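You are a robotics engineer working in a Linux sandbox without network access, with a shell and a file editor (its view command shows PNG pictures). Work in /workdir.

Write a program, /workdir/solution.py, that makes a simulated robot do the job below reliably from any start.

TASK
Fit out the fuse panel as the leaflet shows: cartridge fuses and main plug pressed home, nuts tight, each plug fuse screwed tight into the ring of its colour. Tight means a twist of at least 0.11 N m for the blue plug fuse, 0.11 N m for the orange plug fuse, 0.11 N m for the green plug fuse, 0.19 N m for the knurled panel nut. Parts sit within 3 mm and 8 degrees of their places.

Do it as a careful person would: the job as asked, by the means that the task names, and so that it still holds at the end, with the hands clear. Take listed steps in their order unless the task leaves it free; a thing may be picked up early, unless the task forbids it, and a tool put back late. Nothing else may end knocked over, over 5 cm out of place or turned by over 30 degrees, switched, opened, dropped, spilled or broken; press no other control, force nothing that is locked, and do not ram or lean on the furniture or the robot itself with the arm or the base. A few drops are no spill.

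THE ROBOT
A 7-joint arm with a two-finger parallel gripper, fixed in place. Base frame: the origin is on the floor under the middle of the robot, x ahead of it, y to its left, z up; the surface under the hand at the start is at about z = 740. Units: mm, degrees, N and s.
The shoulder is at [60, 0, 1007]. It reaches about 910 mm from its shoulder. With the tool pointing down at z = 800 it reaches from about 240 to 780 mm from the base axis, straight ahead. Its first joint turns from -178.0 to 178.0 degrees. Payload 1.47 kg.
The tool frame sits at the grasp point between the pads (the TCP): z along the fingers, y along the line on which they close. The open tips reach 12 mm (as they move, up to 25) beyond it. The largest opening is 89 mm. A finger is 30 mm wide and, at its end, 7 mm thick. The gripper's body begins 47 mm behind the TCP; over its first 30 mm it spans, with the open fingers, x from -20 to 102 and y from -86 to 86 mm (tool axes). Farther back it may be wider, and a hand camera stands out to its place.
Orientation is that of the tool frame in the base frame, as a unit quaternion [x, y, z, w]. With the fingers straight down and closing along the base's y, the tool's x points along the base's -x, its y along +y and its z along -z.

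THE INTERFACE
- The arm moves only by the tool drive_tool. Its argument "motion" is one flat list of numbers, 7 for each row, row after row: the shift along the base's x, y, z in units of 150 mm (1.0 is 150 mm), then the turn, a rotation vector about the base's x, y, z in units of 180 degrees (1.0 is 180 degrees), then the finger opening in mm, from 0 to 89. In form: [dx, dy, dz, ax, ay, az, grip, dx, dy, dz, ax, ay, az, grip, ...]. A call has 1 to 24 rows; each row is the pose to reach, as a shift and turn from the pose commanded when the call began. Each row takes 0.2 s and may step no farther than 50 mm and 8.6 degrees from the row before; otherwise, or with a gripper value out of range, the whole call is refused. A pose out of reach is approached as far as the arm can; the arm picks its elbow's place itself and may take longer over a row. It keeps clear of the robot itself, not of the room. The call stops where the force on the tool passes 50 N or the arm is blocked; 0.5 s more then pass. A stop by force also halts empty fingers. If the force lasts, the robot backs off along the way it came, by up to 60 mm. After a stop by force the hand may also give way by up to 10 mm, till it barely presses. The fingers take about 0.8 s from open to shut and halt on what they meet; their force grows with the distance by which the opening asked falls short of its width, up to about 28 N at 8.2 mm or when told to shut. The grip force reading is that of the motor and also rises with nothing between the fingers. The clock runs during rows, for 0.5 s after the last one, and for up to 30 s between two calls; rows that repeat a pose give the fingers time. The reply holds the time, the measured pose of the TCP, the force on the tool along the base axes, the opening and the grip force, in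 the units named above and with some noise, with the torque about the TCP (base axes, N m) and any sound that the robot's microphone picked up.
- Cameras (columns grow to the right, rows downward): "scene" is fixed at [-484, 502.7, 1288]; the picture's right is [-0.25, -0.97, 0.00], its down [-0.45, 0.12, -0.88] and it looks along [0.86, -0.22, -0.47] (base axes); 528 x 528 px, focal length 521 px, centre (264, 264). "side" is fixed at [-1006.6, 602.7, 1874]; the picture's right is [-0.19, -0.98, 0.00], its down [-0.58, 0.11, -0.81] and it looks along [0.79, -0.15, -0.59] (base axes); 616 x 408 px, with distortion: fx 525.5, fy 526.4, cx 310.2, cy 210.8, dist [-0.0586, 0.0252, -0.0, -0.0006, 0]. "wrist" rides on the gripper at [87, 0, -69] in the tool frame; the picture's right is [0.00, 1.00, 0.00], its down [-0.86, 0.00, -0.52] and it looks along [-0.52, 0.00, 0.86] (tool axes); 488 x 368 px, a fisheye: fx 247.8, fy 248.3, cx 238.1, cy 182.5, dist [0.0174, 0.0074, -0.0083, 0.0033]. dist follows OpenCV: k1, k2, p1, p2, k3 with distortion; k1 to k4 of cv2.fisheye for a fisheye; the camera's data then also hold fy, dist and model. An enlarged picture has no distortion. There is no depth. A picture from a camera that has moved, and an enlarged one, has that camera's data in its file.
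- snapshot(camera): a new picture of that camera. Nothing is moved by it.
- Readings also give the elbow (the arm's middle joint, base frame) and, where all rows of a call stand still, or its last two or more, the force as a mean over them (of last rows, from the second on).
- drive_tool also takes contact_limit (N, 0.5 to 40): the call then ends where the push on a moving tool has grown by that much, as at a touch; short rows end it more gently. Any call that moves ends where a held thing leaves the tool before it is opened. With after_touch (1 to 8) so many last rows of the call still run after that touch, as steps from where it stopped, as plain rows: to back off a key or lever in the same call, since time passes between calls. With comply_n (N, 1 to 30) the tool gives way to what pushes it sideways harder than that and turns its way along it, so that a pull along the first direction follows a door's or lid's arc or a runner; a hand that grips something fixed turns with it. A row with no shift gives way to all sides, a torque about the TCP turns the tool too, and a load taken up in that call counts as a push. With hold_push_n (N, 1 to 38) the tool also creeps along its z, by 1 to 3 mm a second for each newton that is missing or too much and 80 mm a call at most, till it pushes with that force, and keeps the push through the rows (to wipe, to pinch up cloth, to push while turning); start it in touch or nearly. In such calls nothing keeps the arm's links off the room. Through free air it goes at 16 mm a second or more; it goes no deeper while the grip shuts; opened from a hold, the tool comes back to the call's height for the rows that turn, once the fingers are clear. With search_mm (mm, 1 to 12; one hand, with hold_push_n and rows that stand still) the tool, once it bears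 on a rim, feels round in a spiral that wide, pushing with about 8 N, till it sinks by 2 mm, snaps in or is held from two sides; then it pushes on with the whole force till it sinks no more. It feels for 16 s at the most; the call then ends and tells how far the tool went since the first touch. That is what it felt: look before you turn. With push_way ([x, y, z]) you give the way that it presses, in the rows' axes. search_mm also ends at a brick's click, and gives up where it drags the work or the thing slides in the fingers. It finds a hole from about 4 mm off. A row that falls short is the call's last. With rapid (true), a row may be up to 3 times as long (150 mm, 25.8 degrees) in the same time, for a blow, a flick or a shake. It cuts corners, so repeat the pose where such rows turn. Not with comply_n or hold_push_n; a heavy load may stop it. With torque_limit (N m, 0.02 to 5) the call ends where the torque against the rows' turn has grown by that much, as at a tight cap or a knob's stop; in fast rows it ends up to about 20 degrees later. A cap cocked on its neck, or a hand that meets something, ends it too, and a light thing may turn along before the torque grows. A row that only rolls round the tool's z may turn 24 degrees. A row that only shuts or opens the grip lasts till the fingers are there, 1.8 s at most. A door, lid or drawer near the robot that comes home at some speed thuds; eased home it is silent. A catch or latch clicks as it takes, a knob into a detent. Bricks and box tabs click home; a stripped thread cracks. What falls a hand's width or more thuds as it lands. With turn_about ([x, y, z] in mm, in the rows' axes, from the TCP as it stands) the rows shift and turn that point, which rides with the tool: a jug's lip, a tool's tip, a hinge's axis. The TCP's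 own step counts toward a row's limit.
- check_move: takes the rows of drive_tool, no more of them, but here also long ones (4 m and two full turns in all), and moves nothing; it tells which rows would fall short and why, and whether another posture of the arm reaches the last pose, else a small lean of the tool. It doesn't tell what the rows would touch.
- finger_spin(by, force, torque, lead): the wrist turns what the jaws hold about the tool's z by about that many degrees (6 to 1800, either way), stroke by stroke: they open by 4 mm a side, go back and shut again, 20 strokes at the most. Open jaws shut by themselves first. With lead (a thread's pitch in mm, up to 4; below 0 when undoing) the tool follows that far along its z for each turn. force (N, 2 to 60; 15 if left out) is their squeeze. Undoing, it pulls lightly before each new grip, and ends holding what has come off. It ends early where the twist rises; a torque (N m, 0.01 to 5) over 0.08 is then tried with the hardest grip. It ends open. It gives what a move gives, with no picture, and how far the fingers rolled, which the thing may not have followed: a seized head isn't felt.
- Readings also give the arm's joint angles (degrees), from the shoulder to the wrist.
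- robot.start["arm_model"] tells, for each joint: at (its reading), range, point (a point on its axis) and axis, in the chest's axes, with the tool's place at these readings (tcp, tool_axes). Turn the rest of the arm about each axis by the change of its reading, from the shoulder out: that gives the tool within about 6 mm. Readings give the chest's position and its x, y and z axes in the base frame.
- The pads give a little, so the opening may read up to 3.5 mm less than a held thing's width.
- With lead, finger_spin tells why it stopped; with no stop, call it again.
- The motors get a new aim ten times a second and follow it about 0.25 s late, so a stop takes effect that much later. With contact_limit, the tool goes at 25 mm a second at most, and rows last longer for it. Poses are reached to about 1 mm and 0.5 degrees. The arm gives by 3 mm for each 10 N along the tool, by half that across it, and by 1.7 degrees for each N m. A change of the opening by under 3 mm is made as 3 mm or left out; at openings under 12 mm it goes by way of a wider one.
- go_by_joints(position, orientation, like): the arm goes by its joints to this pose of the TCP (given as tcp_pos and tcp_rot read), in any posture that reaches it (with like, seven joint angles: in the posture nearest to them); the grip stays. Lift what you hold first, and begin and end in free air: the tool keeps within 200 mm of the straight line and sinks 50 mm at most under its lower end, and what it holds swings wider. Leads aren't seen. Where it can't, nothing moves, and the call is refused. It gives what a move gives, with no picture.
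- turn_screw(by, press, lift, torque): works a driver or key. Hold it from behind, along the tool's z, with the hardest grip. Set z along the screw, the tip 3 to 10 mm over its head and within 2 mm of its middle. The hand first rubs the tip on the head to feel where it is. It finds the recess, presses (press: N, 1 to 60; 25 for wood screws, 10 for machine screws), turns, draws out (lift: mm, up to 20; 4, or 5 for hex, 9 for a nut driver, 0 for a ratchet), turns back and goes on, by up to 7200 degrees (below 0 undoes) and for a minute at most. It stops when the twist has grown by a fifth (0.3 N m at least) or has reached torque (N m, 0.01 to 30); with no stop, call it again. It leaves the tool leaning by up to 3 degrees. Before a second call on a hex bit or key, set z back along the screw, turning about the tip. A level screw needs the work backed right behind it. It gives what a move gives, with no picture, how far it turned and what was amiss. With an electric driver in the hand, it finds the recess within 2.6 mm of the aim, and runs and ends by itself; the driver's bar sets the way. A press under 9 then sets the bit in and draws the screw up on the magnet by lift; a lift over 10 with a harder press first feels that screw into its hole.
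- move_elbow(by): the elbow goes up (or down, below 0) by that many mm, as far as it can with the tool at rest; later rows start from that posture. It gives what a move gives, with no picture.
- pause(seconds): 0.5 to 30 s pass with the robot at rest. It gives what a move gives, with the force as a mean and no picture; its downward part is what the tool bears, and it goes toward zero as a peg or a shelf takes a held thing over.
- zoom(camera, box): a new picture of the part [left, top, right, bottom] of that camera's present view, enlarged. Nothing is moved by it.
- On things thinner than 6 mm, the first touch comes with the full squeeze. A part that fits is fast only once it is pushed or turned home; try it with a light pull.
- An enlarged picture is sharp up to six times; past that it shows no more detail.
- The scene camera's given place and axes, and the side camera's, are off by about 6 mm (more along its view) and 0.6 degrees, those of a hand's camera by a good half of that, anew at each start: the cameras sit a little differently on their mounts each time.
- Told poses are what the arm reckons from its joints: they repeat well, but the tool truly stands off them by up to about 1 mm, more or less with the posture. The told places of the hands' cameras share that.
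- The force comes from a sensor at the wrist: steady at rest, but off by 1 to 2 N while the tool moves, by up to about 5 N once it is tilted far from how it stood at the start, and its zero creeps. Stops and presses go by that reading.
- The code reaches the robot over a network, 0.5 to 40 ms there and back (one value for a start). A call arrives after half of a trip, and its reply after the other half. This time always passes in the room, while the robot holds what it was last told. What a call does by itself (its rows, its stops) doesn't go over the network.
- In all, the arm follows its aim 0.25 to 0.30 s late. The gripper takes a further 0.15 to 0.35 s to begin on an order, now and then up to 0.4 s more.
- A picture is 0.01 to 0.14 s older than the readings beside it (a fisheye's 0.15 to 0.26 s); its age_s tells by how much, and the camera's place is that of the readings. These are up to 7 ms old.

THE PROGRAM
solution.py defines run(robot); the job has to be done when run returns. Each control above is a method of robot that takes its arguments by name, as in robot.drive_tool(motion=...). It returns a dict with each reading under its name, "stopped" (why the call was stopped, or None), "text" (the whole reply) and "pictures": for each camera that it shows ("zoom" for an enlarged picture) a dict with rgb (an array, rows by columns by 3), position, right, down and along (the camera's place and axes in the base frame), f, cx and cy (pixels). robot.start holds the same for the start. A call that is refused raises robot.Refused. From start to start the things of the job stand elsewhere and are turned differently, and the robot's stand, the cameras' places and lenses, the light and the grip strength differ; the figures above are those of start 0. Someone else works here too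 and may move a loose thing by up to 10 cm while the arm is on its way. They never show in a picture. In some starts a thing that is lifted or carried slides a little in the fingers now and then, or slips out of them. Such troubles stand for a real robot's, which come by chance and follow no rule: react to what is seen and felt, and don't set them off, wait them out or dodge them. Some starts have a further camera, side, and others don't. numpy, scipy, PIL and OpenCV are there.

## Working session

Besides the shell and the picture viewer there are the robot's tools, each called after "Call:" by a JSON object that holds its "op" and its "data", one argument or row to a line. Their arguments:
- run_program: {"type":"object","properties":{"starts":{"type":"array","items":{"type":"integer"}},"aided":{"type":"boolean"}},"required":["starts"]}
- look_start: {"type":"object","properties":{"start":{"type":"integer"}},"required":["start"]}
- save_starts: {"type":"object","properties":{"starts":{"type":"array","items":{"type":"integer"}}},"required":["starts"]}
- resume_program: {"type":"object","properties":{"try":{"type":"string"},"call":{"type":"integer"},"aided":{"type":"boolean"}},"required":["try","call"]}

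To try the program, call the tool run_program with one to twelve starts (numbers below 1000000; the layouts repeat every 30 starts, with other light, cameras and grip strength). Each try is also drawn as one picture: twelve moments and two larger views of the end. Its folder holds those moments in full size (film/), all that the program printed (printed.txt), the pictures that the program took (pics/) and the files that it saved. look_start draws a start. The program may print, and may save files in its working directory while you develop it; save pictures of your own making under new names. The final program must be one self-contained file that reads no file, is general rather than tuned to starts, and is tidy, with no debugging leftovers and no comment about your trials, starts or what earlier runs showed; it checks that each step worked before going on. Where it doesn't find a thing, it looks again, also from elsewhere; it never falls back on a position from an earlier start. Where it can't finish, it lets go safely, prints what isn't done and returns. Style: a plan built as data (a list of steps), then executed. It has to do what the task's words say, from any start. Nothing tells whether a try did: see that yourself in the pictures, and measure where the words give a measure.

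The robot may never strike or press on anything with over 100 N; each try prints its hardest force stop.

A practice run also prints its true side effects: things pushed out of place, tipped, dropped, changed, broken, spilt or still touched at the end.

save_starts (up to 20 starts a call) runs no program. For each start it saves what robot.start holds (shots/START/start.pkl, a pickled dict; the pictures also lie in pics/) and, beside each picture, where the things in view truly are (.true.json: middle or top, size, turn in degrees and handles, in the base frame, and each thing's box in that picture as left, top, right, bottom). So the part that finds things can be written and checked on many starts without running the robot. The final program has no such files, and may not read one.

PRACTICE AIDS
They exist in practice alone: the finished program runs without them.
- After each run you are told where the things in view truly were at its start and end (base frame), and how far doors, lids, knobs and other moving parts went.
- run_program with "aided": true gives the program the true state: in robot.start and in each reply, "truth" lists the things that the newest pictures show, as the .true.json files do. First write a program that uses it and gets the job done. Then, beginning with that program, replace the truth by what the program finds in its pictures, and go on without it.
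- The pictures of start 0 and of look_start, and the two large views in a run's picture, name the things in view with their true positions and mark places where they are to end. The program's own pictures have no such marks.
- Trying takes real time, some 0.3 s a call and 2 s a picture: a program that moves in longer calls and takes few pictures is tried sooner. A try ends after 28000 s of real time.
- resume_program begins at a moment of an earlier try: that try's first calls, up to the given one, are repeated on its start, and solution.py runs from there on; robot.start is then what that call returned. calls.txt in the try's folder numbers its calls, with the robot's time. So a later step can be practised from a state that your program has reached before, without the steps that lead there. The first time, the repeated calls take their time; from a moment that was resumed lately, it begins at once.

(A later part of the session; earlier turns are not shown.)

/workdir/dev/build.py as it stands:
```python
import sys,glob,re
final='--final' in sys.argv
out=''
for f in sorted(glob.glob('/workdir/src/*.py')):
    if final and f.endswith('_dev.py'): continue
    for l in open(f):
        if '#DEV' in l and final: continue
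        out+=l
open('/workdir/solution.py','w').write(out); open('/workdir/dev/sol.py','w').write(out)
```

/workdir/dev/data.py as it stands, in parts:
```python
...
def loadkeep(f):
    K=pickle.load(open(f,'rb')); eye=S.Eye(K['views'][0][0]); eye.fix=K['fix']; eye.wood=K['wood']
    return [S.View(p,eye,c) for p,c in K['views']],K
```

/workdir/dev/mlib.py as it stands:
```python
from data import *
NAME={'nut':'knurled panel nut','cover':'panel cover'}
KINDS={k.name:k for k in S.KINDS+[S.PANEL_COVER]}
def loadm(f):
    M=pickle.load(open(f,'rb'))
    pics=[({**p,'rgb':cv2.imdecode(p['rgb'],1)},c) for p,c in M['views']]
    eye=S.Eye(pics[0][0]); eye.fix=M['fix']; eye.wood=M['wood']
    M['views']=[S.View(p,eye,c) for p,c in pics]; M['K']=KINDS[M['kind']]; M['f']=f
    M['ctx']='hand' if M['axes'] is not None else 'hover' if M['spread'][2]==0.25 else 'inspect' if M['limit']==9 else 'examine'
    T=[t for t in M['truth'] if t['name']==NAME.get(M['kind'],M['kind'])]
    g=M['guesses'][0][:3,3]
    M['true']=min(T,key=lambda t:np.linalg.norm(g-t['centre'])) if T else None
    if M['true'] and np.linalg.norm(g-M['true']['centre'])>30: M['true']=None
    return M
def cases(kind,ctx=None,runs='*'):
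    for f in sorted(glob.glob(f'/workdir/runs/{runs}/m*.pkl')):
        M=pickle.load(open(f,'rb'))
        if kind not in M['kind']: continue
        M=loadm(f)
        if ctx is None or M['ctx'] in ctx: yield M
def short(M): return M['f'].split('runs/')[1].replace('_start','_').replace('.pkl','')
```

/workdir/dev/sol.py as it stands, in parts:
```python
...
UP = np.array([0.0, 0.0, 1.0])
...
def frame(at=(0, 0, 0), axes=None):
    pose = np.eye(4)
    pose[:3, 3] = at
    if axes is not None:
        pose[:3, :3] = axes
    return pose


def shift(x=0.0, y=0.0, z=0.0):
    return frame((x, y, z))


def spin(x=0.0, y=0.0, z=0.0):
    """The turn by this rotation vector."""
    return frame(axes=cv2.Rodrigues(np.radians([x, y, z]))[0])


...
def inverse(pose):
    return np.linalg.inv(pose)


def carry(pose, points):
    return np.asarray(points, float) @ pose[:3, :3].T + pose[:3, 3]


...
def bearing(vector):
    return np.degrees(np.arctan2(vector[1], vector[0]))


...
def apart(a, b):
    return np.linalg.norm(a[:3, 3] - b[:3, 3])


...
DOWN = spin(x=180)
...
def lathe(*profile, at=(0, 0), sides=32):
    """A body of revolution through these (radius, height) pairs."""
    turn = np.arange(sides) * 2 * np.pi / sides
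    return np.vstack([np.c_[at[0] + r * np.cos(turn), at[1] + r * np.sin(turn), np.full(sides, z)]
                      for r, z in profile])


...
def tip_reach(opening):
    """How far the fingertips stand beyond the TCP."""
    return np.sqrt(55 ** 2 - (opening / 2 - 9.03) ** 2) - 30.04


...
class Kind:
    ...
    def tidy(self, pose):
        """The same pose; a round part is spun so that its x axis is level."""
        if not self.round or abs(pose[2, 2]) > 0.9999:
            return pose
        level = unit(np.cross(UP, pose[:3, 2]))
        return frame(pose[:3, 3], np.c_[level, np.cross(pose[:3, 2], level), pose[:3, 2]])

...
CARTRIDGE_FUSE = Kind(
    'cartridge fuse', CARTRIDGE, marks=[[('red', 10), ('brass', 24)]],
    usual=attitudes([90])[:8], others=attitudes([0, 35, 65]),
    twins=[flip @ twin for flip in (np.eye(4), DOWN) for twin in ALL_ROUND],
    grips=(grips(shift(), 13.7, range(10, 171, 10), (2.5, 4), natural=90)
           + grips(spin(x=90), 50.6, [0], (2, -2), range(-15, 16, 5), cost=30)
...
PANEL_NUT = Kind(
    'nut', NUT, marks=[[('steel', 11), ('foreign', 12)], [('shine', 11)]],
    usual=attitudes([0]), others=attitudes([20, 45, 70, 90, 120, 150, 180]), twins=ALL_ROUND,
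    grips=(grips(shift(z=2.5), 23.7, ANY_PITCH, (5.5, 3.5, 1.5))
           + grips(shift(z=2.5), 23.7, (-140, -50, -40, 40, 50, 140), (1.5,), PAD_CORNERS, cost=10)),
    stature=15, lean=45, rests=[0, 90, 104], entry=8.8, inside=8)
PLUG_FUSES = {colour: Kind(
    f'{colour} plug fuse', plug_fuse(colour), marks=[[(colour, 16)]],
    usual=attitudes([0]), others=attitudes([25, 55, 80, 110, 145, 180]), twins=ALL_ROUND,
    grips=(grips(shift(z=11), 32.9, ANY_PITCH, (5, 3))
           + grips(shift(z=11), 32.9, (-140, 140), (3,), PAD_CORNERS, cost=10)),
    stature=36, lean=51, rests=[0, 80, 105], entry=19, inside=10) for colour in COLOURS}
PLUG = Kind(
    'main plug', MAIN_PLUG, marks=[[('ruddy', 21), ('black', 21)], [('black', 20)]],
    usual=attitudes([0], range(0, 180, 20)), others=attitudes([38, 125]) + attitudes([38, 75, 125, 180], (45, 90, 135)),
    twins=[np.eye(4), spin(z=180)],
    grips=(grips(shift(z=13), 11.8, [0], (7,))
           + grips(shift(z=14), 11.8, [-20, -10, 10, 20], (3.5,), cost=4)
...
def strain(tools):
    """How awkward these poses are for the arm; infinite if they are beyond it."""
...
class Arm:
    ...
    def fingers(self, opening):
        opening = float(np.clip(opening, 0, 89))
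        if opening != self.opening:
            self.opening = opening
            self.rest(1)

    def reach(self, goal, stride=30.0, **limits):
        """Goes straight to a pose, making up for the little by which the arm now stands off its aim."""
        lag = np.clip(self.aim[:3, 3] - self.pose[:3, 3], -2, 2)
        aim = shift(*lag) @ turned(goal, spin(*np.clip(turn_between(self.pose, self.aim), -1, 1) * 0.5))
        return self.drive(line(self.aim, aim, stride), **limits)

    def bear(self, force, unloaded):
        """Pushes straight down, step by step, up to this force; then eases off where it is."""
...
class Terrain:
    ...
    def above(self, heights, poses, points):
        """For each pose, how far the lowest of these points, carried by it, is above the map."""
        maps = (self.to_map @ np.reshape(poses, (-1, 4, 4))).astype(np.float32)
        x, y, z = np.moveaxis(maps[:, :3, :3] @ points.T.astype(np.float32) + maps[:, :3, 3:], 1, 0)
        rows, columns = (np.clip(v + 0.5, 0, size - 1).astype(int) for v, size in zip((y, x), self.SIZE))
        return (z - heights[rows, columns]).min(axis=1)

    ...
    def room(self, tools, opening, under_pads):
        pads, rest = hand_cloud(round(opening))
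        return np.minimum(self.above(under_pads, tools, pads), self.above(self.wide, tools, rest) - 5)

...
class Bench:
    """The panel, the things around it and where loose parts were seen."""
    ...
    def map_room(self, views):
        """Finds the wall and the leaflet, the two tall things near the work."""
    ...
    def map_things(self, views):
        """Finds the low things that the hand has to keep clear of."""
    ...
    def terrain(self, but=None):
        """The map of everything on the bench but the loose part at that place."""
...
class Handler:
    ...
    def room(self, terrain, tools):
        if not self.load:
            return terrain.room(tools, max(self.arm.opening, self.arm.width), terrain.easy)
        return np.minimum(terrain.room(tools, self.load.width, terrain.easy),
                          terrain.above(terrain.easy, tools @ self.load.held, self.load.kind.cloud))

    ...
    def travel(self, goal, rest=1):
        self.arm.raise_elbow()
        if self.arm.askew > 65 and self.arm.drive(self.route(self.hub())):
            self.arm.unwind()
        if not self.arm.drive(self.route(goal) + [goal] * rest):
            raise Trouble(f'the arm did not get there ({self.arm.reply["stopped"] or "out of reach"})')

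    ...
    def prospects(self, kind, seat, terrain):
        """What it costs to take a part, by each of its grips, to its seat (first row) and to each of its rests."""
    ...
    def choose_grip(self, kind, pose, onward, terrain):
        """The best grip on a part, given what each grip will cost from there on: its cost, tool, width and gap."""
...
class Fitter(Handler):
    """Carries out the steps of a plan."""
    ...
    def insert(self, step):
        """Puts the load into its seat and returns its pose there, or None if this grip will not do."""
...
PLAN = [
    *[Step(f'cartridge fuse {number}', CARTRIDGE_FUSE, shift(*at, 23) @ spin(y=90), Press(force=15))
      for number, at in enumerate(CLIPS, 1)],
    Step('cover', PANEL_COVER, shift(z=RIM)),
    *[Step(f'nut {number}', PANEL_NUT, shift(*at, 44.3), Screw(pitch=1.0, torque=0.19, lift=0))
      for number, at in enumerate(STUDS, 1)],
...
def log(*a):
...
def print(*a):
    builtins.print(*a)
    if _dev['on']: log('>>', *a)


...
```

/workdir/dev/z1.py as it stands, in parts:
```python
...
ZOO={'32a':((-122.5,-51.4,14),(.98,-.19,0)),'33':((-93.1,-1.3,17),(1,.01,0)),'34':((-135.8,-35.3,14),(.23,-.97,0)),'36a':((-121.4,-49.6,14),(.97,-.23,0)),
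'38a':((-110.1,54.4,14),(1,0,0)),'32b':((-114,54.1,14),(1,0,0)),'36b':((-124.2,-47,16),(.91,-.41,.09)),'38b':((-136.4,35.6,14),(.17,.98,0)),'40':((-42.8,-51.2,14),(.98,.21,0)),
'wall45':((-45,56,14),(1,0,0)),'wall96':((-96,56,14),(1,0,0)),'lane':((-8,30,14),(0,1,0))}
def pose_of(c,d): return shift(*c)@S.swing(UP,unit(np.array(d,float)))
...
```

```bash
cd /workdir; cat > /tmp/e1.py <<'EOF'
import sys; sys.path.insert(0,'/workdir/dev'); from ed import sub
sub('d', '''KINDS = [CARTRIDGE_FUSE, PLUG, *PLUG_FUSES.values(), PANEL_NUT]
''', '''KINDS = [CARTRIDGE_FUSE, PLUG, *PLUG_FUSES.values(), PANEL_NUT]


def pushes():
    """Ways for the shut fingertips to push a cartridge that lies along x onward: (tool, cost, longest way).

    They bear on the top of its rear end with a slope, or else flat on its middle.
    """
    for slope, roll, yaw, x, y in itertools.product((0, 8, 16), (-15, 0, 15), range(0, 360, 90),
                                                    range(-14, 15, 2), np.arange(-6, 6.1, 1.5)):
        touch = shift(-25 if slope else 0) @ spin(x=roll) @ shift(z=7) @ spin(y=-slope) @ spin(z=yaw)
        overhang = min(15 - abs(x), 7 - abs(y), 4)
        yield touch @ DOWN @ shift(x, y, -tip_reach(0)), 60 / overhang + 600 / (slope + 5) + abs(roll), 100


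def rolls():
    """The same for rolling it toward y, under fingertips that go twice as far as it does."""
    for along, yaw, lead in itertools.product((-18, -9, 0, 9, 18), (90, 270), range(-8, 13, 2)):
        yield shift(along, -lead, 7 + tip_reach(0)) @ spin(z=yaw) @ DOWN, 20 + abs(along), 14 + lead
''')
sub('g', '''    def draw_out(self, pose, onward, terrain):...    def close_on(''', '''    def strokes(self, pose, onward, terrain):
        """The ways to move a cartridge along or across the case: (cost, first tool, last tool, its new place)."""
        panel = self.bench.panel
        for turn, (touches, heading, gain) in itertools.product((0, 180), ((pushes, 0, 1), (rolls, 90, 2))):
            axis = pose[:3, 2] * np.sign(pose[:3, 2] @ panel[:3, 0])
            lying = shift(*pose[:3, 3]) @ spin(z=bearing(axis) + turn)
            ahead = (panel @ spin(z=turn) if gain == 1 else lying @ spin(z=heading))[:3, 0]
            tools, effort, longest = map(np.array, zip(*touches()))
            tools = lying @ tools
            effort = effort + strain(tools) + strain(tools @ shift(z=-self.STANDOFF))
            for distance in range(0, 101, 3):
                able = np.isfinite(effort) & (longest >= distance)
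                moved_on, place = shift(*gain * distance * ahead) @ tools[able], shift(*distance * ahead) @ pose
                if not able.any() or terrain.above(terrain.bare, place, lathe((4, -22), (4, 0), (4, 22)))[0] < 1:
                    break
                tools, longest = tools[able], longest[able]
                effort = effort[able] + strain(moved_on) / 30 + 3 * (terrain.room(moved_on, 0, terrain.tight) < 0.8)
                effort[terrain.room(moved_on, 0, terrain.bare) < 0.8] = np.inf
                if distance > 4 and np.isfinite(effort).any():
                    x, y, _ = carry(inverse(panel), place[:3, 3])
                    cost = min(self.choose_grip(CARTRIDGE_FUSE, place, onward, terrain)[0],
                               600 + 10 * np.hypot(x - CLEARING[0], abs(y) - CLEARING[1]))
                    yield cost + effort.min(), tools[np.argmin(effort)], moved_on[np.argmin(effort)], place[:3, 3]

    def draw_out(self, pose, onward, terrain):
        """Moves a cartridge that is hemmed in by the case toward where it can be gripped."""
        arm, strokes = self.arm, list(self.strokes(pose, onward, terrain))
        if not strokes:
            return
        cost, first, last, place = min(strokes, key=lambda stroke: stroke[0])
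        log('draw out', cost, carry(inverse(self.bench.panel), place), self.bench.panel[:3, :3].T @ first[:3, 2], self.bench.panel[:3, :3].T @ first[:3, 0], carry(inverse(first), pose[:3, 3]))  #DEV
        arm.fingers(0)
        self.travel(first @ shift(z=-self.STANDOFF), rest=0)
        arm.reach(first @ shift(z=-8), 6, contact_limit=4)
        unloaded = arm.force
        arm.reach(first @ shift(z=3), 1.5, contact_limit=3)
        log('  touched', carry(inverse(first), arm.pose[:3, 3]))  #DEV
        if apart(arm.pose, first) < 3:
            arm.reach(shift(*(last - first)[:3, 3] - 2 * UP) @ arm.bear(1, unloaded), 3, contact_limit=9)
            log('  drawn', carry(inverse(last), arm.pose[:3, 3]), arm.force - unloaded)  #DEV
        arm.reach(arm.pose @ shift(z=-25), 10)
        self.bench.lost.append(place)

    def close_on(''')
sub('b', '''MAIN_SOCKET = (-45, 0)
''', '''MAIN_SOCKET = (-45, 0)
CLEARING = (-20, 35)  # where the floor of the case has the most room, on either side
''')
EOF
python3 /tmp/e1.py; python3 dev/build.py; cd dev; cat > h11.py <<'EOF'
from mlib import *
from z1 import ZOO,pose_of
K=S.CARTRIDGE_FUSE
class A: stance=np.zeros(6)
for run in sys.argv[1:]:
    d=f'/workdir/runs/{run}'
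    views,Kp=loadkeep(sorted(glob.glob(d+'/k*_survey.pkl'))[0]); [v.cover.pop() for v in views]
    h=S.Fitter.__new__(S.Fitter); h.arm=A(); h.bad_grips=[]; h.bench=b=S.Bench(Kp['panel']); b.map_room(views); b.map_things(views)
    T=b.terrain(); on=h.prospects(K,b.panel@S.PLAN[0].seat,T).min(0); R=b.panel[:3,:3].T
    for k,(c,dr) in ZOO.items():
        pose=K.tidy(b.panel@pose_of(c,dr)); t0=time.time(); s=k
        for n in range(4):
            c,tool,w,g=h.choose_grip(K,pose,on,T)
            if np.isfinite(c): s+=f' grip {c:.0f} w{w} g{g}'; break
            st=list(h.strokes(pose,on,T))
            if not st: s+=' none'; break
            c,first,last,place=min(st,key=lambda e:e[0])
            s+=f" ->{S.carry(S.inverse(b.panel),place)[:2].round()} c{c:.0f} z{np.degrees(R@first[:3,2])[:2].round()} {'L' if abs((R@first[:3,0])[0])>.7 else 'X'}"
            pose=S.frame(place,pose[:3,:3])
        print(s,'t%.0f'%(time.time()-t0))
EOF
python3 h11.py 020_start40 022_start32
```

```text
32a ->[-69. -51.] c249 z[ 3. 15.] X grip 84 w50.6 g16 t11
33 grip 260 w13.7 g16 t0
34 none t1
36a ->[-70. -50.] c249 z[ 3. 14.] X grip 84 w50.6 g16 t11
38a ->[-104.   54.] c330 z[16. 14.] L grip 247 w50.6 g5 t9
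32b ->[-105.   54.] c326 z[16. 14.] L grip 247 w50.6 g5 t9
36b ->[-115.  -47.] c1723 z[ 6. 14.] X ->[-121.  -47.] c1748 z[-20.  -7.] L ->[-115.  -47.] c1704 z[0. 0.] L ->[-121.  -47.] c1748 z[-20.  -7.] L t5
38b none t1
40 ->[-19. -51.] c897 z[0. 0.] X ->[-21. -42.] c715 z[0. 0.] X ->[-27. -42.] c309 z[-15.  -3.] L grip 254 w50.6 g5 t28
wall45 grip 381 w50.6 g5 t0
wall96 grip 382 w50.6 g5 t0
lane grip 186 w13.7 g5 t0
32a ->[-69. -51.] c249 z[ 3. 15.] X grip 84 w50.6 g16 t10
33 grip 260 w13.7 g16 t0
34 none t1
36a ->[-70. -50.] c249 z[ 3. 14.] X grip 84 w50.6 g16 t10
38a ->[-104.   54.] c330 z[16. 14.] L grip 247 w50.6 g5 t8
32b ->[-105.   54.] c326 z[16. 14.] L grip 247 w50.6 g5 t8
36b ->[-115.  -47.] c1724 z[ 6. 14.] X ->[-121.  -47.] c1748 z[-20.  -7.] L ->[-115.  -47.] c1704 z[0. 0.] L ->[-121.  -47.] c1748 z[-20.  -7.] L t5
38b none t1
40 ->[-19. -51.] c897 z[0. 0.] X ->[-21. -42.] c715 z[0. 0.] X ->[-27. -42.] c299 z[-15.  -3.] L grip 244 w50.6 g5 t29
wall45 grip 381 w50.6 g5 t0
wall96 grip 382 w50.6 g5 t0
lane grip 186 w13.7 g5 t0
```

```bash
cd /workdir; wc -l src/*; cat dev/drops.json; ls runs | tail -20
```

```text
    94 src/a_geometry.py
   160 src/b_shapes.py
   388 src/c_vision.py
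   151 src/d_parts.py
   264 src/e_motion.py
   162 src/f_bench.py
   503 src/g_handling.py
   322 src/h_fitting.py
   120 src/z_dev.py
  2164 total
{"*": {"only": ["cartridge fuse 1"], "attempts": 5, "pick": [[["cartridge fuse 1",-114,53,52,0]], [["cartridge fuse 1",-118,-52,52,-8]], [["cartridge fuse 1",-43,-50,52,12]], [["cartridge fuse 1",-93,-1,52,0]]]}}
018_start38
018_start39
019_start32
019_start36
019_start38
020_start40
020_start41
020_start42
020_start43
020_start44
020_start45
020_start46
020_start47
020_start48
020_start49
021_start2
022_start32
022_start33
022_start34
022_start35
```

```bash
cd /workdir; cat src/g_handling.py
```

```text
# ---------------------------------------------------------------- finding, taking and carrying parts

@dataclass(eq=False)
class Load:
    """What the hand carries, and its pose in the tool's frame."""
    kind: Kind
    held: np.ndarray
    width: float
    origin: np.ndarray
    prospects: np.ndarray


def measure(kind, shape, guesses, views, limit, spread=(5, 5, 5, 12, 12, 12), axes=None):
    """A part's pose near one of the guesses, and how sure it is."""
    keep_measure(kind, shape, guesses, views, limit, spread, axes)  #DEV
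    if kind is PANEL_COVER:
        pose, quality = refine(shape, guesses[0], views, spread, (limit * 0.6, 6, 4, 2, 1.2, 0.8, 0.6), axes=axes)
    else:
        pose, quality = recognise(shape, guesses, views, limit, spread, axes)
    draw(kind.name, views, shape, pose, kind is not PANEL_COVER)  #DEV
    return pose, quality


def rate(tools, widths, gap, terrain, cost):
    """Adds, to the cost of each tool pose (a row for each width), that of the crowding there."""
    cost = cost.copy()
    for width in set(widths):
        chosen = np.isfinite(cost) & (np.array(widths) == width)[:, None]
        cost[chosen] += terrain.crowding(tools[chosen], width, gap)
    return cost


def cheapest(cost):
    return np.unravel_index(np.argmin(cost), cost.shape)


class Handler:
    """Looks over the bench, and takes, carries and sets down its parts."""

    RELEASE = 7.0  # by how much the fingers open to let go
    STANDOFF = 55.0
    DROP = 6.0  # how high over the bench a part may be let go

    def __init__(self, robot):
        self.arm = Arm(robot)
        self.camera = Camera(self.arm)
        self.bench = self.load = None
        self.surveys, self.bad_grips = 0, []

    # ---- getting about

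    def hub(self):
        """The hand's pose high over the front of the work, with free air all round."""
        return from_stance(np.r_[carry(self.bench.panel, (-40, -170, 230)), 0, 0, np.clip(self.arm.stance[5], -90, 90)])

    def room(self, terrain, tools):
        if not self.load:
            return terrain.room(tools, max(self.arm.opening, self.arm.width), terrain.easy)
        return np.minimum(terrain.room(tools, self.load.width, terrain.easy),
                          terrain.above(terrain.easy, tools @ self.load.held, self.load.kind.cloud))

    def raised(self, values, level, inward):
        """The stance with the hand and its load at least this high, and moved toward the hub."""
        tool = from_stance(values)
        points = carry(self.load.held, self.load.kind.points) if self.load else np.array([[0, 0, 25]])
        lift = max(0, BENCH + level - carry(tool, points)[:, 2].min())
        way = (self.hub()[:3, 3] - values[:3]) * (1, 1, 0)
        tool = shift(*UP * lift + unit(way) * min(inward, np.linalg.norm(way))) @ tool
        return np.r_[within_reach(from_stance(np.r_[tool[:3, 3], values[3:]]))[:3, 3], values[3:]]

    def route(self, goal):
        """The shortest of a few ways to the goal that keeps clear of everything."""
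        terrain = self.bench.terrain()
        start, end = self.arm.stance, stance(goal)
        wanted = min(14, self.room(terrain, np.array([self.arm.aim, goal])).min()) - 1.5
        routes = []
        for level, inward in itertools.product((0, 55, 80, 130, 190), (0, 70, 160, 600)):
            routes.append([start, self.raised(start, level, 0), self.raised(start, level, inward),
                           self.raised(end, level, inward), self.raised(end, level, 0), end])
        for stops in sorted(routes, key=lambda stops: len(glide(stops))):
            rows = np.array(glide(stops, 12))
            if self.room(terrain, rows).min() >= wanted and posture(rows)[0].max() < LONGEST_STRETCH:
                return glide(stops)
        raise Trouble('there is no clear way')

    def travel(self, goal, rest=1):
        self.arm.raise_elbow()
        if self.arm.askew > 65 and self.arm.drive(self.route(self.hub())):
            self.arm.unwind()
        if not self.arm.drive(self.route(goal) + [goal] * rest):
            raise Trouble(f'the arm did not get there ({self.arm.reply["stopped"] or "out of reach"})')

    def withdraw(self):
        """Backs the hand away along its fingers, and lifts it."""
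        goal = within_reach(shift(z=12) @ self.arm.pose @ shift(z=-32))
        if not self.arm.reach(goal, contact_limit=12):
            raise Trouble('the hand is caught')

    # ---- looking

    def begin(self):
        """Finds the work, takes the hand to a safe place over it and learns how its camera sits."""
        arm, camera = self.arm, self.camera
        fixed = [View(picture, Eye(picture)) for name, picture in arm.reply['pictures'].items() if name != 'wrist']
        views = [camera.first] + fixed
        score, cover = find_cover_roughly(views)
        for turn in (70, 70, 70):
            log('cover roughly', score, cover[:3, 3], bearing(cover[:3, 0]))  #DEV
            if score > 0.15:
                break
            here = arm.stance
            drawn_in = np.r_[here[:3] - 0.15 * (here[:3] - SHOULDER) * (1, 1, 0), here[3:]]
            arm.drive(glide([here, drawn_in, drawn_in - np.sign(here[5]) * turn * np.eye(6)[5]]))
            score, cover = find_cover_roughly([camera.snapshot()] + fixed)
        if cover[:3, 1] @ outward(cover[:3, 3]) < 0:
            cover = cover @ spin(z=180)
        self.bench = bench = Bench(cover @ shift(0, 175, -3))
        here, end = arm.stance, stance(self.overhead(-40, -110))
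        aside = np.r_[here[:3] + np.clip((end[:3] - here[:3]) * (1, 1, 0), -70, 70), here[3:]]
        over = np.r_[end[:2], max(here[2], end[2]), 0, 0, end[5]]
        arm.fingers(50)
        if not arm.drive(glide([here, aside, over])):
            raise Trouble('the arm could not leave its start')
        if max(abs(arm.joints[2]), abs(arm.joints[4]) - 20) > 35:
            arm.unwind()
        arm.fingers(89)
        arm.drive(glide([arm.stance, end]) + [from_stance(end)] * 2)
        view = camera.snapshot()
        camera.eye.learn_wood(view.picture['rgb'].reshape(-1, 3))
        bench.search_panel([view], range(0, 360, 6))

    def overhead(self, x, y):
        """The pose in which the camera looks straight down on this place of the panel's frame."""
        tool = self.bench.panel @ spin(z=90) @ DOWN @ spin(y=31)
        return within_reach(self.camera.aimed_at(carry(self.bench.panel, (x, y, 0)), tool, 380))

    def sweep(self):
        """Pictures of the whole work place from above, taken from other spots each time."""
        aside, back = ((0, -80), (-45, -40), (25, -125))[self.surveys % 3]
        self.surveys += 1
        stations = [self.overhead(x + aside, back) for x in (-340, -200, -60, 80, 220)]
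        if apart(self.arm.aim, stations[-1]) < apart(self.arm.aim, stations[0]):
            stations.reverse()
        self.arm.fingers(89)
        views = []
        for station in stations:
            self.travel(station)
            views.append(self.camera.snapshot())
        return views

    def calibrate(self, views):
        bench, camera = self.bench, self.camera
        middle = carry(bench.panel, (-10, 0, 30))
        for turn, lean in ((0, 0), (90, 0), (90, 31), (180, 0)):
            tool = bench.panel @ spin(z=turn) @ DOWN @ spin(y=lean)
            self.travel(within_reach(camera.aimed_at(middle, tool, 240 + lean)), rest=2)
            views = views + [camera.close_up(middle, 130)]
        for _ in range(2):
            bench.panel, fit = calibrate(camera.eye, bench.panel_shape(), bench.panel, views)
        log('calibrated', fit, six(camera.eye.fix), bench.panel[:3, 3], bearing(bench.panel[:3, 0]))  #DEV
        if fit < 0.45:
            raise Trouble('the panel is not seen clearly')
        camera.calibrated = True

    def survey(self):
        """Learns anew where everything is."""
        bench = self.bench
        views = self.sweep()
        if not self.camera.calibrated:
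            self.camera.eye.learn_wood(np.vstack([view.picture['rgb'].reshape(-1, 3) for view in views]))
            bench.search_panel(views, range(-9, 10, 3))
            bench.map_room(views)
            self.calibrate(views)
            bench.map_room(views)
        for view in views:
            view.cover += bench.screens
        if all(kind is not PANEL_COVER for kind, _ in bench.fitted.values()):
            bench.find_cover(views)
        hidden = bench.cover is not None and bench.cover[2, 3] > BENCH + 10
        if not hidden and bench.follow_panel(views) is None:
            bench.search_panel(views, range(-30, 31, 4))
            bench.follow_panel(views)
        bench.map_things(views)
        bench.spot_parts(views)
        bench.map_spots(views)
        keep('survey', views, bench)  #DEV

    def look_at(self, point, radius, unlike=None):
        """A close picture of the point, from another side than the view `unlike`."""
        arm, terrain, around = self.arm, self.bench.terrain(), self.bench.terrain(but=point)
        across = np.cross(outward(point), UP)
        tools = np.array([
            self.camera.aimed_at(point, spin(*across * lean) @ spin(z=yaw) @ DOWN, distance + 0.5 * radius)
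            for lean in (0, 15, 30, 42) for yaw in range(0, 360, 20) for distance in (170, 235)])
        eyes = (tools @ self.camera.mount)[:, :3, 3]
        moves = np.array([stance(tool) for tool in tools]) - arm.stance
        cost = (strain(tools) + np.linalg.norm(moves * (0.05, 0.05, 0.05, 0.2, 0.2, 0.2), axis=1)
                + 60 * ramp(angle(eyes - point, UP), 38, 65) + 0.05 * np.linalg.norm(eyes - point, axis=1))
        if unlike is not None:
            cost += 100 * ramp(angle(eyes - point, unlike.pose[:3, 3] - point), 36, 10)
        for index, eye in enumerate(eyes):
            sight = point + np.outer(range(30, 160, 6), unit(eye - point))
            cost[index] += 60 * (around.above(around.close, np.eye(4), sight)[0] < 4)
        cost[terrain.room(tools, 70, terrain.easy) < 15] = np.inf
        if not np.isfinite(cost.min()):
            raise Trouble('there is no place to look from')
        arm.fingers(70)
        self.travel(tools[np.argmin(cost)], rest=2)
        return self.camera.close_up(point, radius)

    def examine(self, kind, point):
        """The pose of a part of this kind near the point, from two pictures; None if there is none."""
        views, pose = [], None
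        for limit, enough in ((24, 0.3), (10, 0.5)):
            views.append(self.look_at(point, kind.radius + limit + 8, *views))
            known = [] if pose is None else [pose]
            for tried in (kind.usual, kind.usual + kind.others):
                pose, quality = measure(kind, kind.shape, known + [shift(*point) @ turn for turn in tried], views, limit)
                if quality > 0.75:
                    break
            log('examine', kind.name, quality, report(self, kind, pose))  #DEV
            if quality < enough:
                return None
            point = pose[:3, 3]
        return kind.tidy(pose)

    def examine_cover(self, pose):
        first = self.look_at(pose[:3, 3], 150)
        views = [first, self.look_at(pose[:3, 3], 150, first)]
        pose, fit = measure(PANEL_COVER, COVER, [pose], views, 15, (5, 5, 4, 2, 2, 3))
        log('examine cover', fit, report(self, PANEL_COVER, pose))  #DEV
        return (pose if fit > 0.55 else None), views

    def comb(self, kind, field, terrain):
        """Searches a part of the panel closely, since a part that lies there shows poorly from afar."""
        bench, view, found = self.bench, self.look_at(field[:3, 3], 90), []
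        for point in carry(field, slab((-27, 27), (-45, 0, 45), (0,))):
            place = shift(*terrain.rest_point(point, kind))
            pose, quality = measure(kind, kind.shape, [place @ turn for turn in kind.usual + kind.others], [view], 36)
            log('  combed', quality, report(self, kind, pose))  #DEV
            if quality > 0.45 and not bench.is_fitted(pose[:3, 3]):
                found.append((quality, pose[:3, 3]))
        return [point for _, point in sorted(found, key=lambda entry: -entry[0])]

    def likely_places(self, kind):
        """Where to look for a part: first near where it was lost, then wherever else it may be."""
        bench, terrain = self.bench, self.bench.terrain()
        sightings = sorted((seen for seen in bench.sightings if seen.kind is kind), key=lambda seen: -seen.contrast)
        for close in (True, False):
            chosen = [seen for seen in sightings if near(seen.point, bench.lost, 80) == close][:3]
            yield from (terrain.rest_point(seen.point, kind) for seen in chosen
                        if seen.contrast > 0.4 * chosen[0].contrast)
            for field in (bench.panel @ shift(x, 0, COVER_TOP) for x in (-110, 0, 110)):
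                if near(field[:3, 3], bench.lost, 80) == close:
                    yield from (point for point in self.comb(kind, field, terrain) if not near(point, bench.barren, 4))

    def locate(self, kind):
        """The pose of a loose part of this kind."""
        bench = self.bench
        if kind is PANEL_COVER:
            bench.cover = None if bench.cover is None else self.examine_cover(bench.cover)[0]
            if bench.cover is None:
                raise Trouble('the cover is not to be seen')
            return bench.cover
        for point in self.likely_places(kind):
            try:
                pose = self.examine(kind, point)
            except Trouble:
                if self.arm.reply['stopped']:
                    raise
                pose = None
            bench.sightings = [seen for seen in bench.sightings if seen.kind is not kind or not near(seen.point, [point], 5)]
            if pose is not None and not bench.is_fitted(pose[:3, 3]):
                bench.sightings.append(Sighting(kind, pose[:3, 3], 2.0))
                return pose
            bench.barren.append(point)
        raise Trouble(f'the {kind.name} is not where it was seen')

    # ---- taking hold

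    def seat_costs(self, kind, holds, widths, seat, terrain):
        """For each way of holding (the tool in the part's frame) and each twin: the tool at the seat, and its cost."""
        tools = seat @ np.array(kind.twins)[None] @ np.array(holds)[:, None]
        _, roll, lean, _ = posture(tools)
        cost = strain(shift(z=kind.entry + 3) @ tools) + (0.1 * roll if len(kind.twins) > 2 else 0)
        cost[lean > kind.lean] = np.inf
        return tools, rate(shift(z=kind.inside) @ tools, widths, self.RELEASE, terrain, cost)

    def prospects(self, kind, seat, terrain):
        """What it costs to take a part, by each of its grips, to its seat (first row) and to each of its rests."""
        rows = [self.seat_costs(kind, kind.holds, kind.widths, seat, terrain)[1].min(axis=1)]
        for rank, tilt in enumerate(kind.rests):
            tools = shift(z=self.DROP) @ kind.resting(tilt)[None] @ kind.holds[:, None]
            lean = angle(tools[..., :3, 2], -UP)
            cost = np.where(lean < MOST_LEAN - 1, 150 + 150 * rank + 0.5 * lean, np.inf)
            rows.append(rate(tools, kind.widths, self.RELEASE, BARE_FLOOR, cost).min(axis=1))
        return np.array(rows)

    def choose_grip(self, kind, pose, onward, terrain):
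        """The best grip on a part, given what each grip will cost from there on: its cost, tool, width and gap."""
        widths, tools = kind.widths, pose @ np.array(kind.twins)[None] @ kind.holds[:, None]
        cost = ((onward + [grip.cost for grip in kind.grips])[:, None] + 90 * np.abs(tools[..., 2, 1])
                + (strain(tools) + strain(tools @ shift(z=-self.STANDOFF))) / 2
                + 0.03 * np.abs(posture(tools)[1] - self.arm.stance[5]))
        for tool in self.bad_grips:
            if apart(tool, pose) < 45:
                cost += 50 * ramp(np.sum(tools[..., :3, :3] * tool[:3, :3], axis=(-2, -1)), 2.2, 3)
        gaps, penalties = (16, 8, 6, 5), (0, 16, 60, 120)
        cost = np.array([rate(tools, widths, gap, terrain, cost + penalty) for gap, penalty in zip(gaps, penalties)])
        gap, grip, twin = cheapest(cost)
        log('grip', 'cost', cost.min(), 'onward', onward[grip], 'width', widths[grip], 'gap', gaps[gap], 'pitch', angle(kind.holds[grip][:3, 2], -UP), 'posture', np.array(posture(tools[grip, twin])))  #DEV
        return cost.min(), tools[grip, twin], widths[grip], gaps[gap]

    def strokes(self, pose, onward, terrain):
        """The ways to move a cartridge along or across the case: (cost, first tool, last tool, its new place)."""
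        panel = self.bench.panel
        for turn, (touches, heading, gain) in itertools.product((0, 180), ((pushes, 0, 1), (rolls, 90, 2))):
            axis = pose[:3, 2] * np.sign(pose[:3, 2] @ panel[:3, 0])
            lying = shift(*pose[:3, 3]) @ spin(z=bearing(axis) + turn)
            ahead = (panel @ spin(z=turn) if gain == 1 else lying @ spin(z=heading))[:3, 0]
            tools, effort, longest = map(np.array, zip(*touches()))
            tools = lying @ tools
            effort = effort + strain(tools) + strain(tools @ shift(z=-self.STANDOFF))
            for distance in range(0, 101, 3):
                able = np.isfinite(effort) & (longest >= distance)
                moved_on, place = shift(*gain * distance * ahead) @ tools[able], shift(*distance * ahead) @ pose
                if not able.any() or terrain.above(terrain.bare, place, lathe((4, -22), (4, 0), (4, 22)))[0] < 1:
                    break
                tools, longest = tools[able], longest[able]
                effort = effort[able] + strain(moved_on) / 30 + 3 * (terrain.room(moved_on, 0, terrain.tight) < 0.8)
                effort[terrain.room(moved_on, 0, terrain.bare) < 0.8] = np.inf
                if distance > 4 and np.isfinite(effort).any():
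                    x, y, _ = carry(inverse(panel), place[:3, 3])
                    cost = min(self.choose_grip(CARTRIDGE_FUSE, place, onward, terrain)[0],
                               600 + 10 * np.hypot(x - CLEARING[0], abs(y) - CLEARING[1]))
                    yield cost + effort.min(), tools[np.argmin(effort)], moved_on[np.argmin(effort)], place[:3, 3]

    def draw_out(self, pose, onward, terrain):
        """Moves a cartridge that is hemmed in by the case toward where it can be gripped."""
        arm, strokes = self.arm, list(self.strokes(pose, onward, terrain))
        if not strokes:
            return
        cost, first, last, place = min(strokes, key=lambda stroke: stroke[0])
        log('draw out', cost, carry(inverse(self.bench.panel), place), self.bench.panel[:3, :3].T @ first[:3, 2], self.bench.panel[:3, :3].T @ first[:3, 0], carry(inverse(first), pose[:3, 3]))  #DEV
        arm.fingers(0)
        self.travel(first @ shift(z=-self.STANDOFF), rest=0)
        arm.reach(first @ shift(z=-8), 6, contact_limit=4)
        unloaded = arm.force
        arm.reach(first @ shift(z=3), 1.5, contact_limit=3)
        log('  touched', carry(inverse(first), arm.pose[:3, 3]))  #DEV
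        if apart(arm.pose, first) < 3:
            arm.reach(shift(*(last - first)[:3, 3] - 2 * UP) @ arm.bear(1, unloaded), 3, contact_limit=9)
            log('  drawn', carry(inverse(last), arm.pose[:3, 3]), arm.force - unloaded)  #DEV
        arm.reach(arm.pose @ shift(z=-25), 10)
        self.bench.lost.append(place)

    def close_on(self, tool, width):
        """Moves the open fingers in to this pose, feeling for anything in the way, and shuts them."""
        arm = self.arm
        if arm.reach(tool @ shift(z=-22), 12, contact_limit=5) and arm.reach(tool @ shift(z=-7), 3, contact_limit=4):
            arm.reach(tool, 1.5, contact_limit=4)
        if apart(arm.pose, tool) > 2.5:
            raise Trouble('the fingers met something')
        self.shut_on(width)

    def shut_on(self, width):
        self.arm.fingers(0)
        if not -3.5 < self.arm.width - width < 2.5:
            raise Trouble('the fingers did not close on the part')

    def pick(self, kind, pose, seat):
        arm, terrain = self.arm, self.bench.terrain(but=pose[:3, 3])
        prospects = self.prospects(kind, seat, terrain)
        cost, tool, width, gap = self.choose_grip(kind, pose, prospects.min(axis=0), terrain)
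        if not np.isfinite(cost):
            if kind is CARTRIDGE_FUSE:
                self.draw_out(pose, prospects.min(axis=0), terrain)
            raise Trouble(f'the {kind.name} cannot be gripped where it lies')
        self.bad_grips.append(tool)
        arm.fingers(width + gap)
        self.travel(tool @ shift(z=-self.STANDOFF), rest=2)
        view = self.camera.close_up(pose[:3, 3], kind.radius + 14)
        again, quality = measure(kind, kind.shape, [pose], [view], 10, (3, 3, 0.25, 1, 1, 3))
        log('hover', quality, again[:3, 3] - pose[:3, 3])  #DEV
        if quality < 0.45 or apart(again, pose) > 5:
            raise Trouble(f'the {kind.name} has moved')
        again = frame(again[:3, 3], pose[:3, :3]) if kind.round else again
        self.close_on(again @ inverse(pose) @ tool, width)
        held = inverse(arm.pose) @ again
        anchor = carry(inverse(tool) @ pose, (0, 0, 0))
        self.load = Load(kind, shift(y=anchor[1] - held[1, 3]) @ held, width, again, prospects)
        self.bench.forget(pose[:3, 3])
        if kind is PANEL_COVER:
            self.bench.cover = None
            self.bench.sightings = [seen for seen in self.bench.sightings if not within_outline(seen.point, pose)]
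        if not arm.reach(within_reach(shift(z=36) @ arm.pose), 12, contact_limit=9) or not arm.holding:
            raise Trouble(f'the {kind.name} did not come up')
        self.bad_grips.pop()

    def check_load(self):
        """Sees how the load sits in the fingers."""
        arm, load = self.arm, self.load
        if not arm.holding:
            raise Trouble(f'the {load.kind.name} has slipped out')
        kind, expected = load.kind, arm.pose @ load.held
        view = self.camera.close_up(expected[:3, 3], kind.radius + 12)
        pivot = arm.pose @ shift(z=18)
        level, found = spin(z=bearing(arm.pose[:3, 1]) - 90), []
        for pitches, spread in (([0], (0.8, 0.7, 3, 1.5, 4, 2)), (range(-40, 41, 10), (2, 1, 5, 3, 15, 4))):
            guesses = [pivot @ spin(y=pitch) @ inverse(pivot) @ expected for pitch in sorted(pitches, key=abs)]
            pose, quality = measure(kind, kind.shape, guesses, [view], 12, spread, level)
            log('in hand', kind.name, quality, six(inverse(pivot) @ (kind.nearest(expected, pose)) @ inverse(expected) @ pivot), 'held', (inverse(arm.pose) @ pose)[:3, 3], report(self, kind, pose))  #DEV
            found.append((quality - 0.025 * min(apart(pose, expected), 6), pose))
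            if quality > 0.6 and apart(pose, expected) < 2:
                break
        quality, pose = max(found, key=lambda entry: entry[0])
        if quality < 0.2:
            raise Trouble(f'the {kind.name} is not seen in the hand')
        load.held = inverse(arm.pose) @ kind.nearest(expected, pose)
        return view

    # ---- letting go

    def let_go(self):
        self.load = None
        if self.arm.opening == 0:
            self.arm.fingers(self.arm.width + self.RELEASE)
        self.withdraw()

    def bare_spots(self, terrain):
        """Places on the bench with room for the load, near where it came from and well within reach."""
        origin, panel = self.load.origin, self.bench.panel
        if self.load.kind is PANEL_COVER:
            level = shift(*origin[:2, 3], panel[2, 3]) @ spin(z=bearing(origin[:3, 0]))
            return np.array([level if origin[2, 3] < BENCH + 10 else panel @ shift(y=-175)])
        spots, wood = map(np.array, zip(*self.bench.spots))
        taken = terrain.above(terrain.easy, spots, lathe((0, 0), (15, 0), (30, 0), (45, 0), sides=12)) < -1
        way, stretch = (np.linalg.norm(spots[:, :3, 3] - at, axis=1) for at in (origin[:3, 3], SHOULDER))
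        spots = spots[np.argsort(way + 5 * np.maximum(0, stretch - 630) + 600 * (1 - wood) + 1e4 * taken)[:40:3]]
        return np.array([spot @ spin(z=heading) for spot in spots for heading in range(0, 360, 30)])

    def next_grip_cost(self, rank, places, terrain):
        """How hard it would be to get further with the load, once it lies at these places in this rest."""
        kind = self.load.kind
        useful = np.isfinite(self.load.prospects[:rank + 1]).any(axis=0)
        tools, widths = kind.resting(kind.rests[rank])[None] @ kind.holds[useful, None], kind.widths[useful]
        lean = angle(tools[..., :3, 2], -UP) + 200 * np.abs(tools[..., 2, 1])
        ease = rate(tools, widths, 8, BARE_FLOOR, np.where(lean < MOST_LEAN, lean / 5, np.inf))
        grip, twin = np.unravel_index(np.argsort(ease, axis=None)[:8], ease.shape)
        tools = places[None] @ tools[grip, twin, None]
        cost = strain(tools) + strain(tools @ shift(z=-self.STANDOFF)) + ease[grip, twin, None]
        return rate(tools, widths[grip], 8, terrain, cost).min(axis=0, initial=150)

    def resting_place(self):
        """The tool's pose that sets the load down where it can best be taken up again."""
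        load, terrain = self.load, self.bench.terrain()
        places = self.bare_spots(terrain)
        for rank, tilt in enumerate(load.kind.rests):
            tools = places[:, None] @ load.kind.resting(tilt)[None] @ inverse(load.held)
            cost = (strain(shift(z=25) @ tools) + 0.05 * np.abs(posture(tools)[1] - self.arm.stance[5])
                    + 0.03 * np.linalg.norm(tools[..., :3, 3] - self.arm.pose[:3, 3], axis=-1))
            if np.isfinite(cost).any():
                cost += self.next_grip_cost(rank, places, terrain)[:, None]
                cost = rate(shift(z=self.DROP) @ tools, [load.width] * len(tools), self.RELEASE, terrain, cost)
            if np.isfinite(cost).any():
                log('rest', tilt, cost.min())  #DEV
                return tools[cheapest(cost)]
        raise Trouble(f'there is no place to set the {load.kind.name} down')

    def set_down(self):
        arm, load = self.arm, self.load
        self.travel(shift(z=28) @ self.resting_place(), rest=2)
        self.check_load()
        tool = self.resting_place()
        self.travel(shift(z=22) @ tool, rest=0)
        arm.reach(shift(z=5) @ tool, 6, contact_limit=4)
        arm.reach(shift(z=-4) @ tool, 1.3, contact_limit=3)
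        pose = arm.pose @ load.held
        log('set down', report(self, load.kind, pose))  #DEV
        self.let_go()
        if load.kind is PANEL_COVER:
            self.bench.cover = pose
        else:
            self.bench.sightings.append(Sighting(load.kind, pose[:3, 3], 2.0))

    def free_hand(self):
        """Ends with an empty hand, clear of the work, whatever it was doing."""
        arm = self.arm
        arm.rest()
        if self.load and arm.holding:
            try:
                arm.reach(within_reach(shift(z=25) @ arm.pose), 10, contact_limit=9)
                self.set_down()
                return
            except Trouble as trouble:
                print(f'  while setting it down: {trouble}')
                if arm.holding:
                    arm.reach(shift(z=-150) @ arm.pose, 3, contact_limit=3)
        if self.load:
            self.bench.lost.append((arm.pose @ self.load.held)[:3, 3])
        self.let_go()
```

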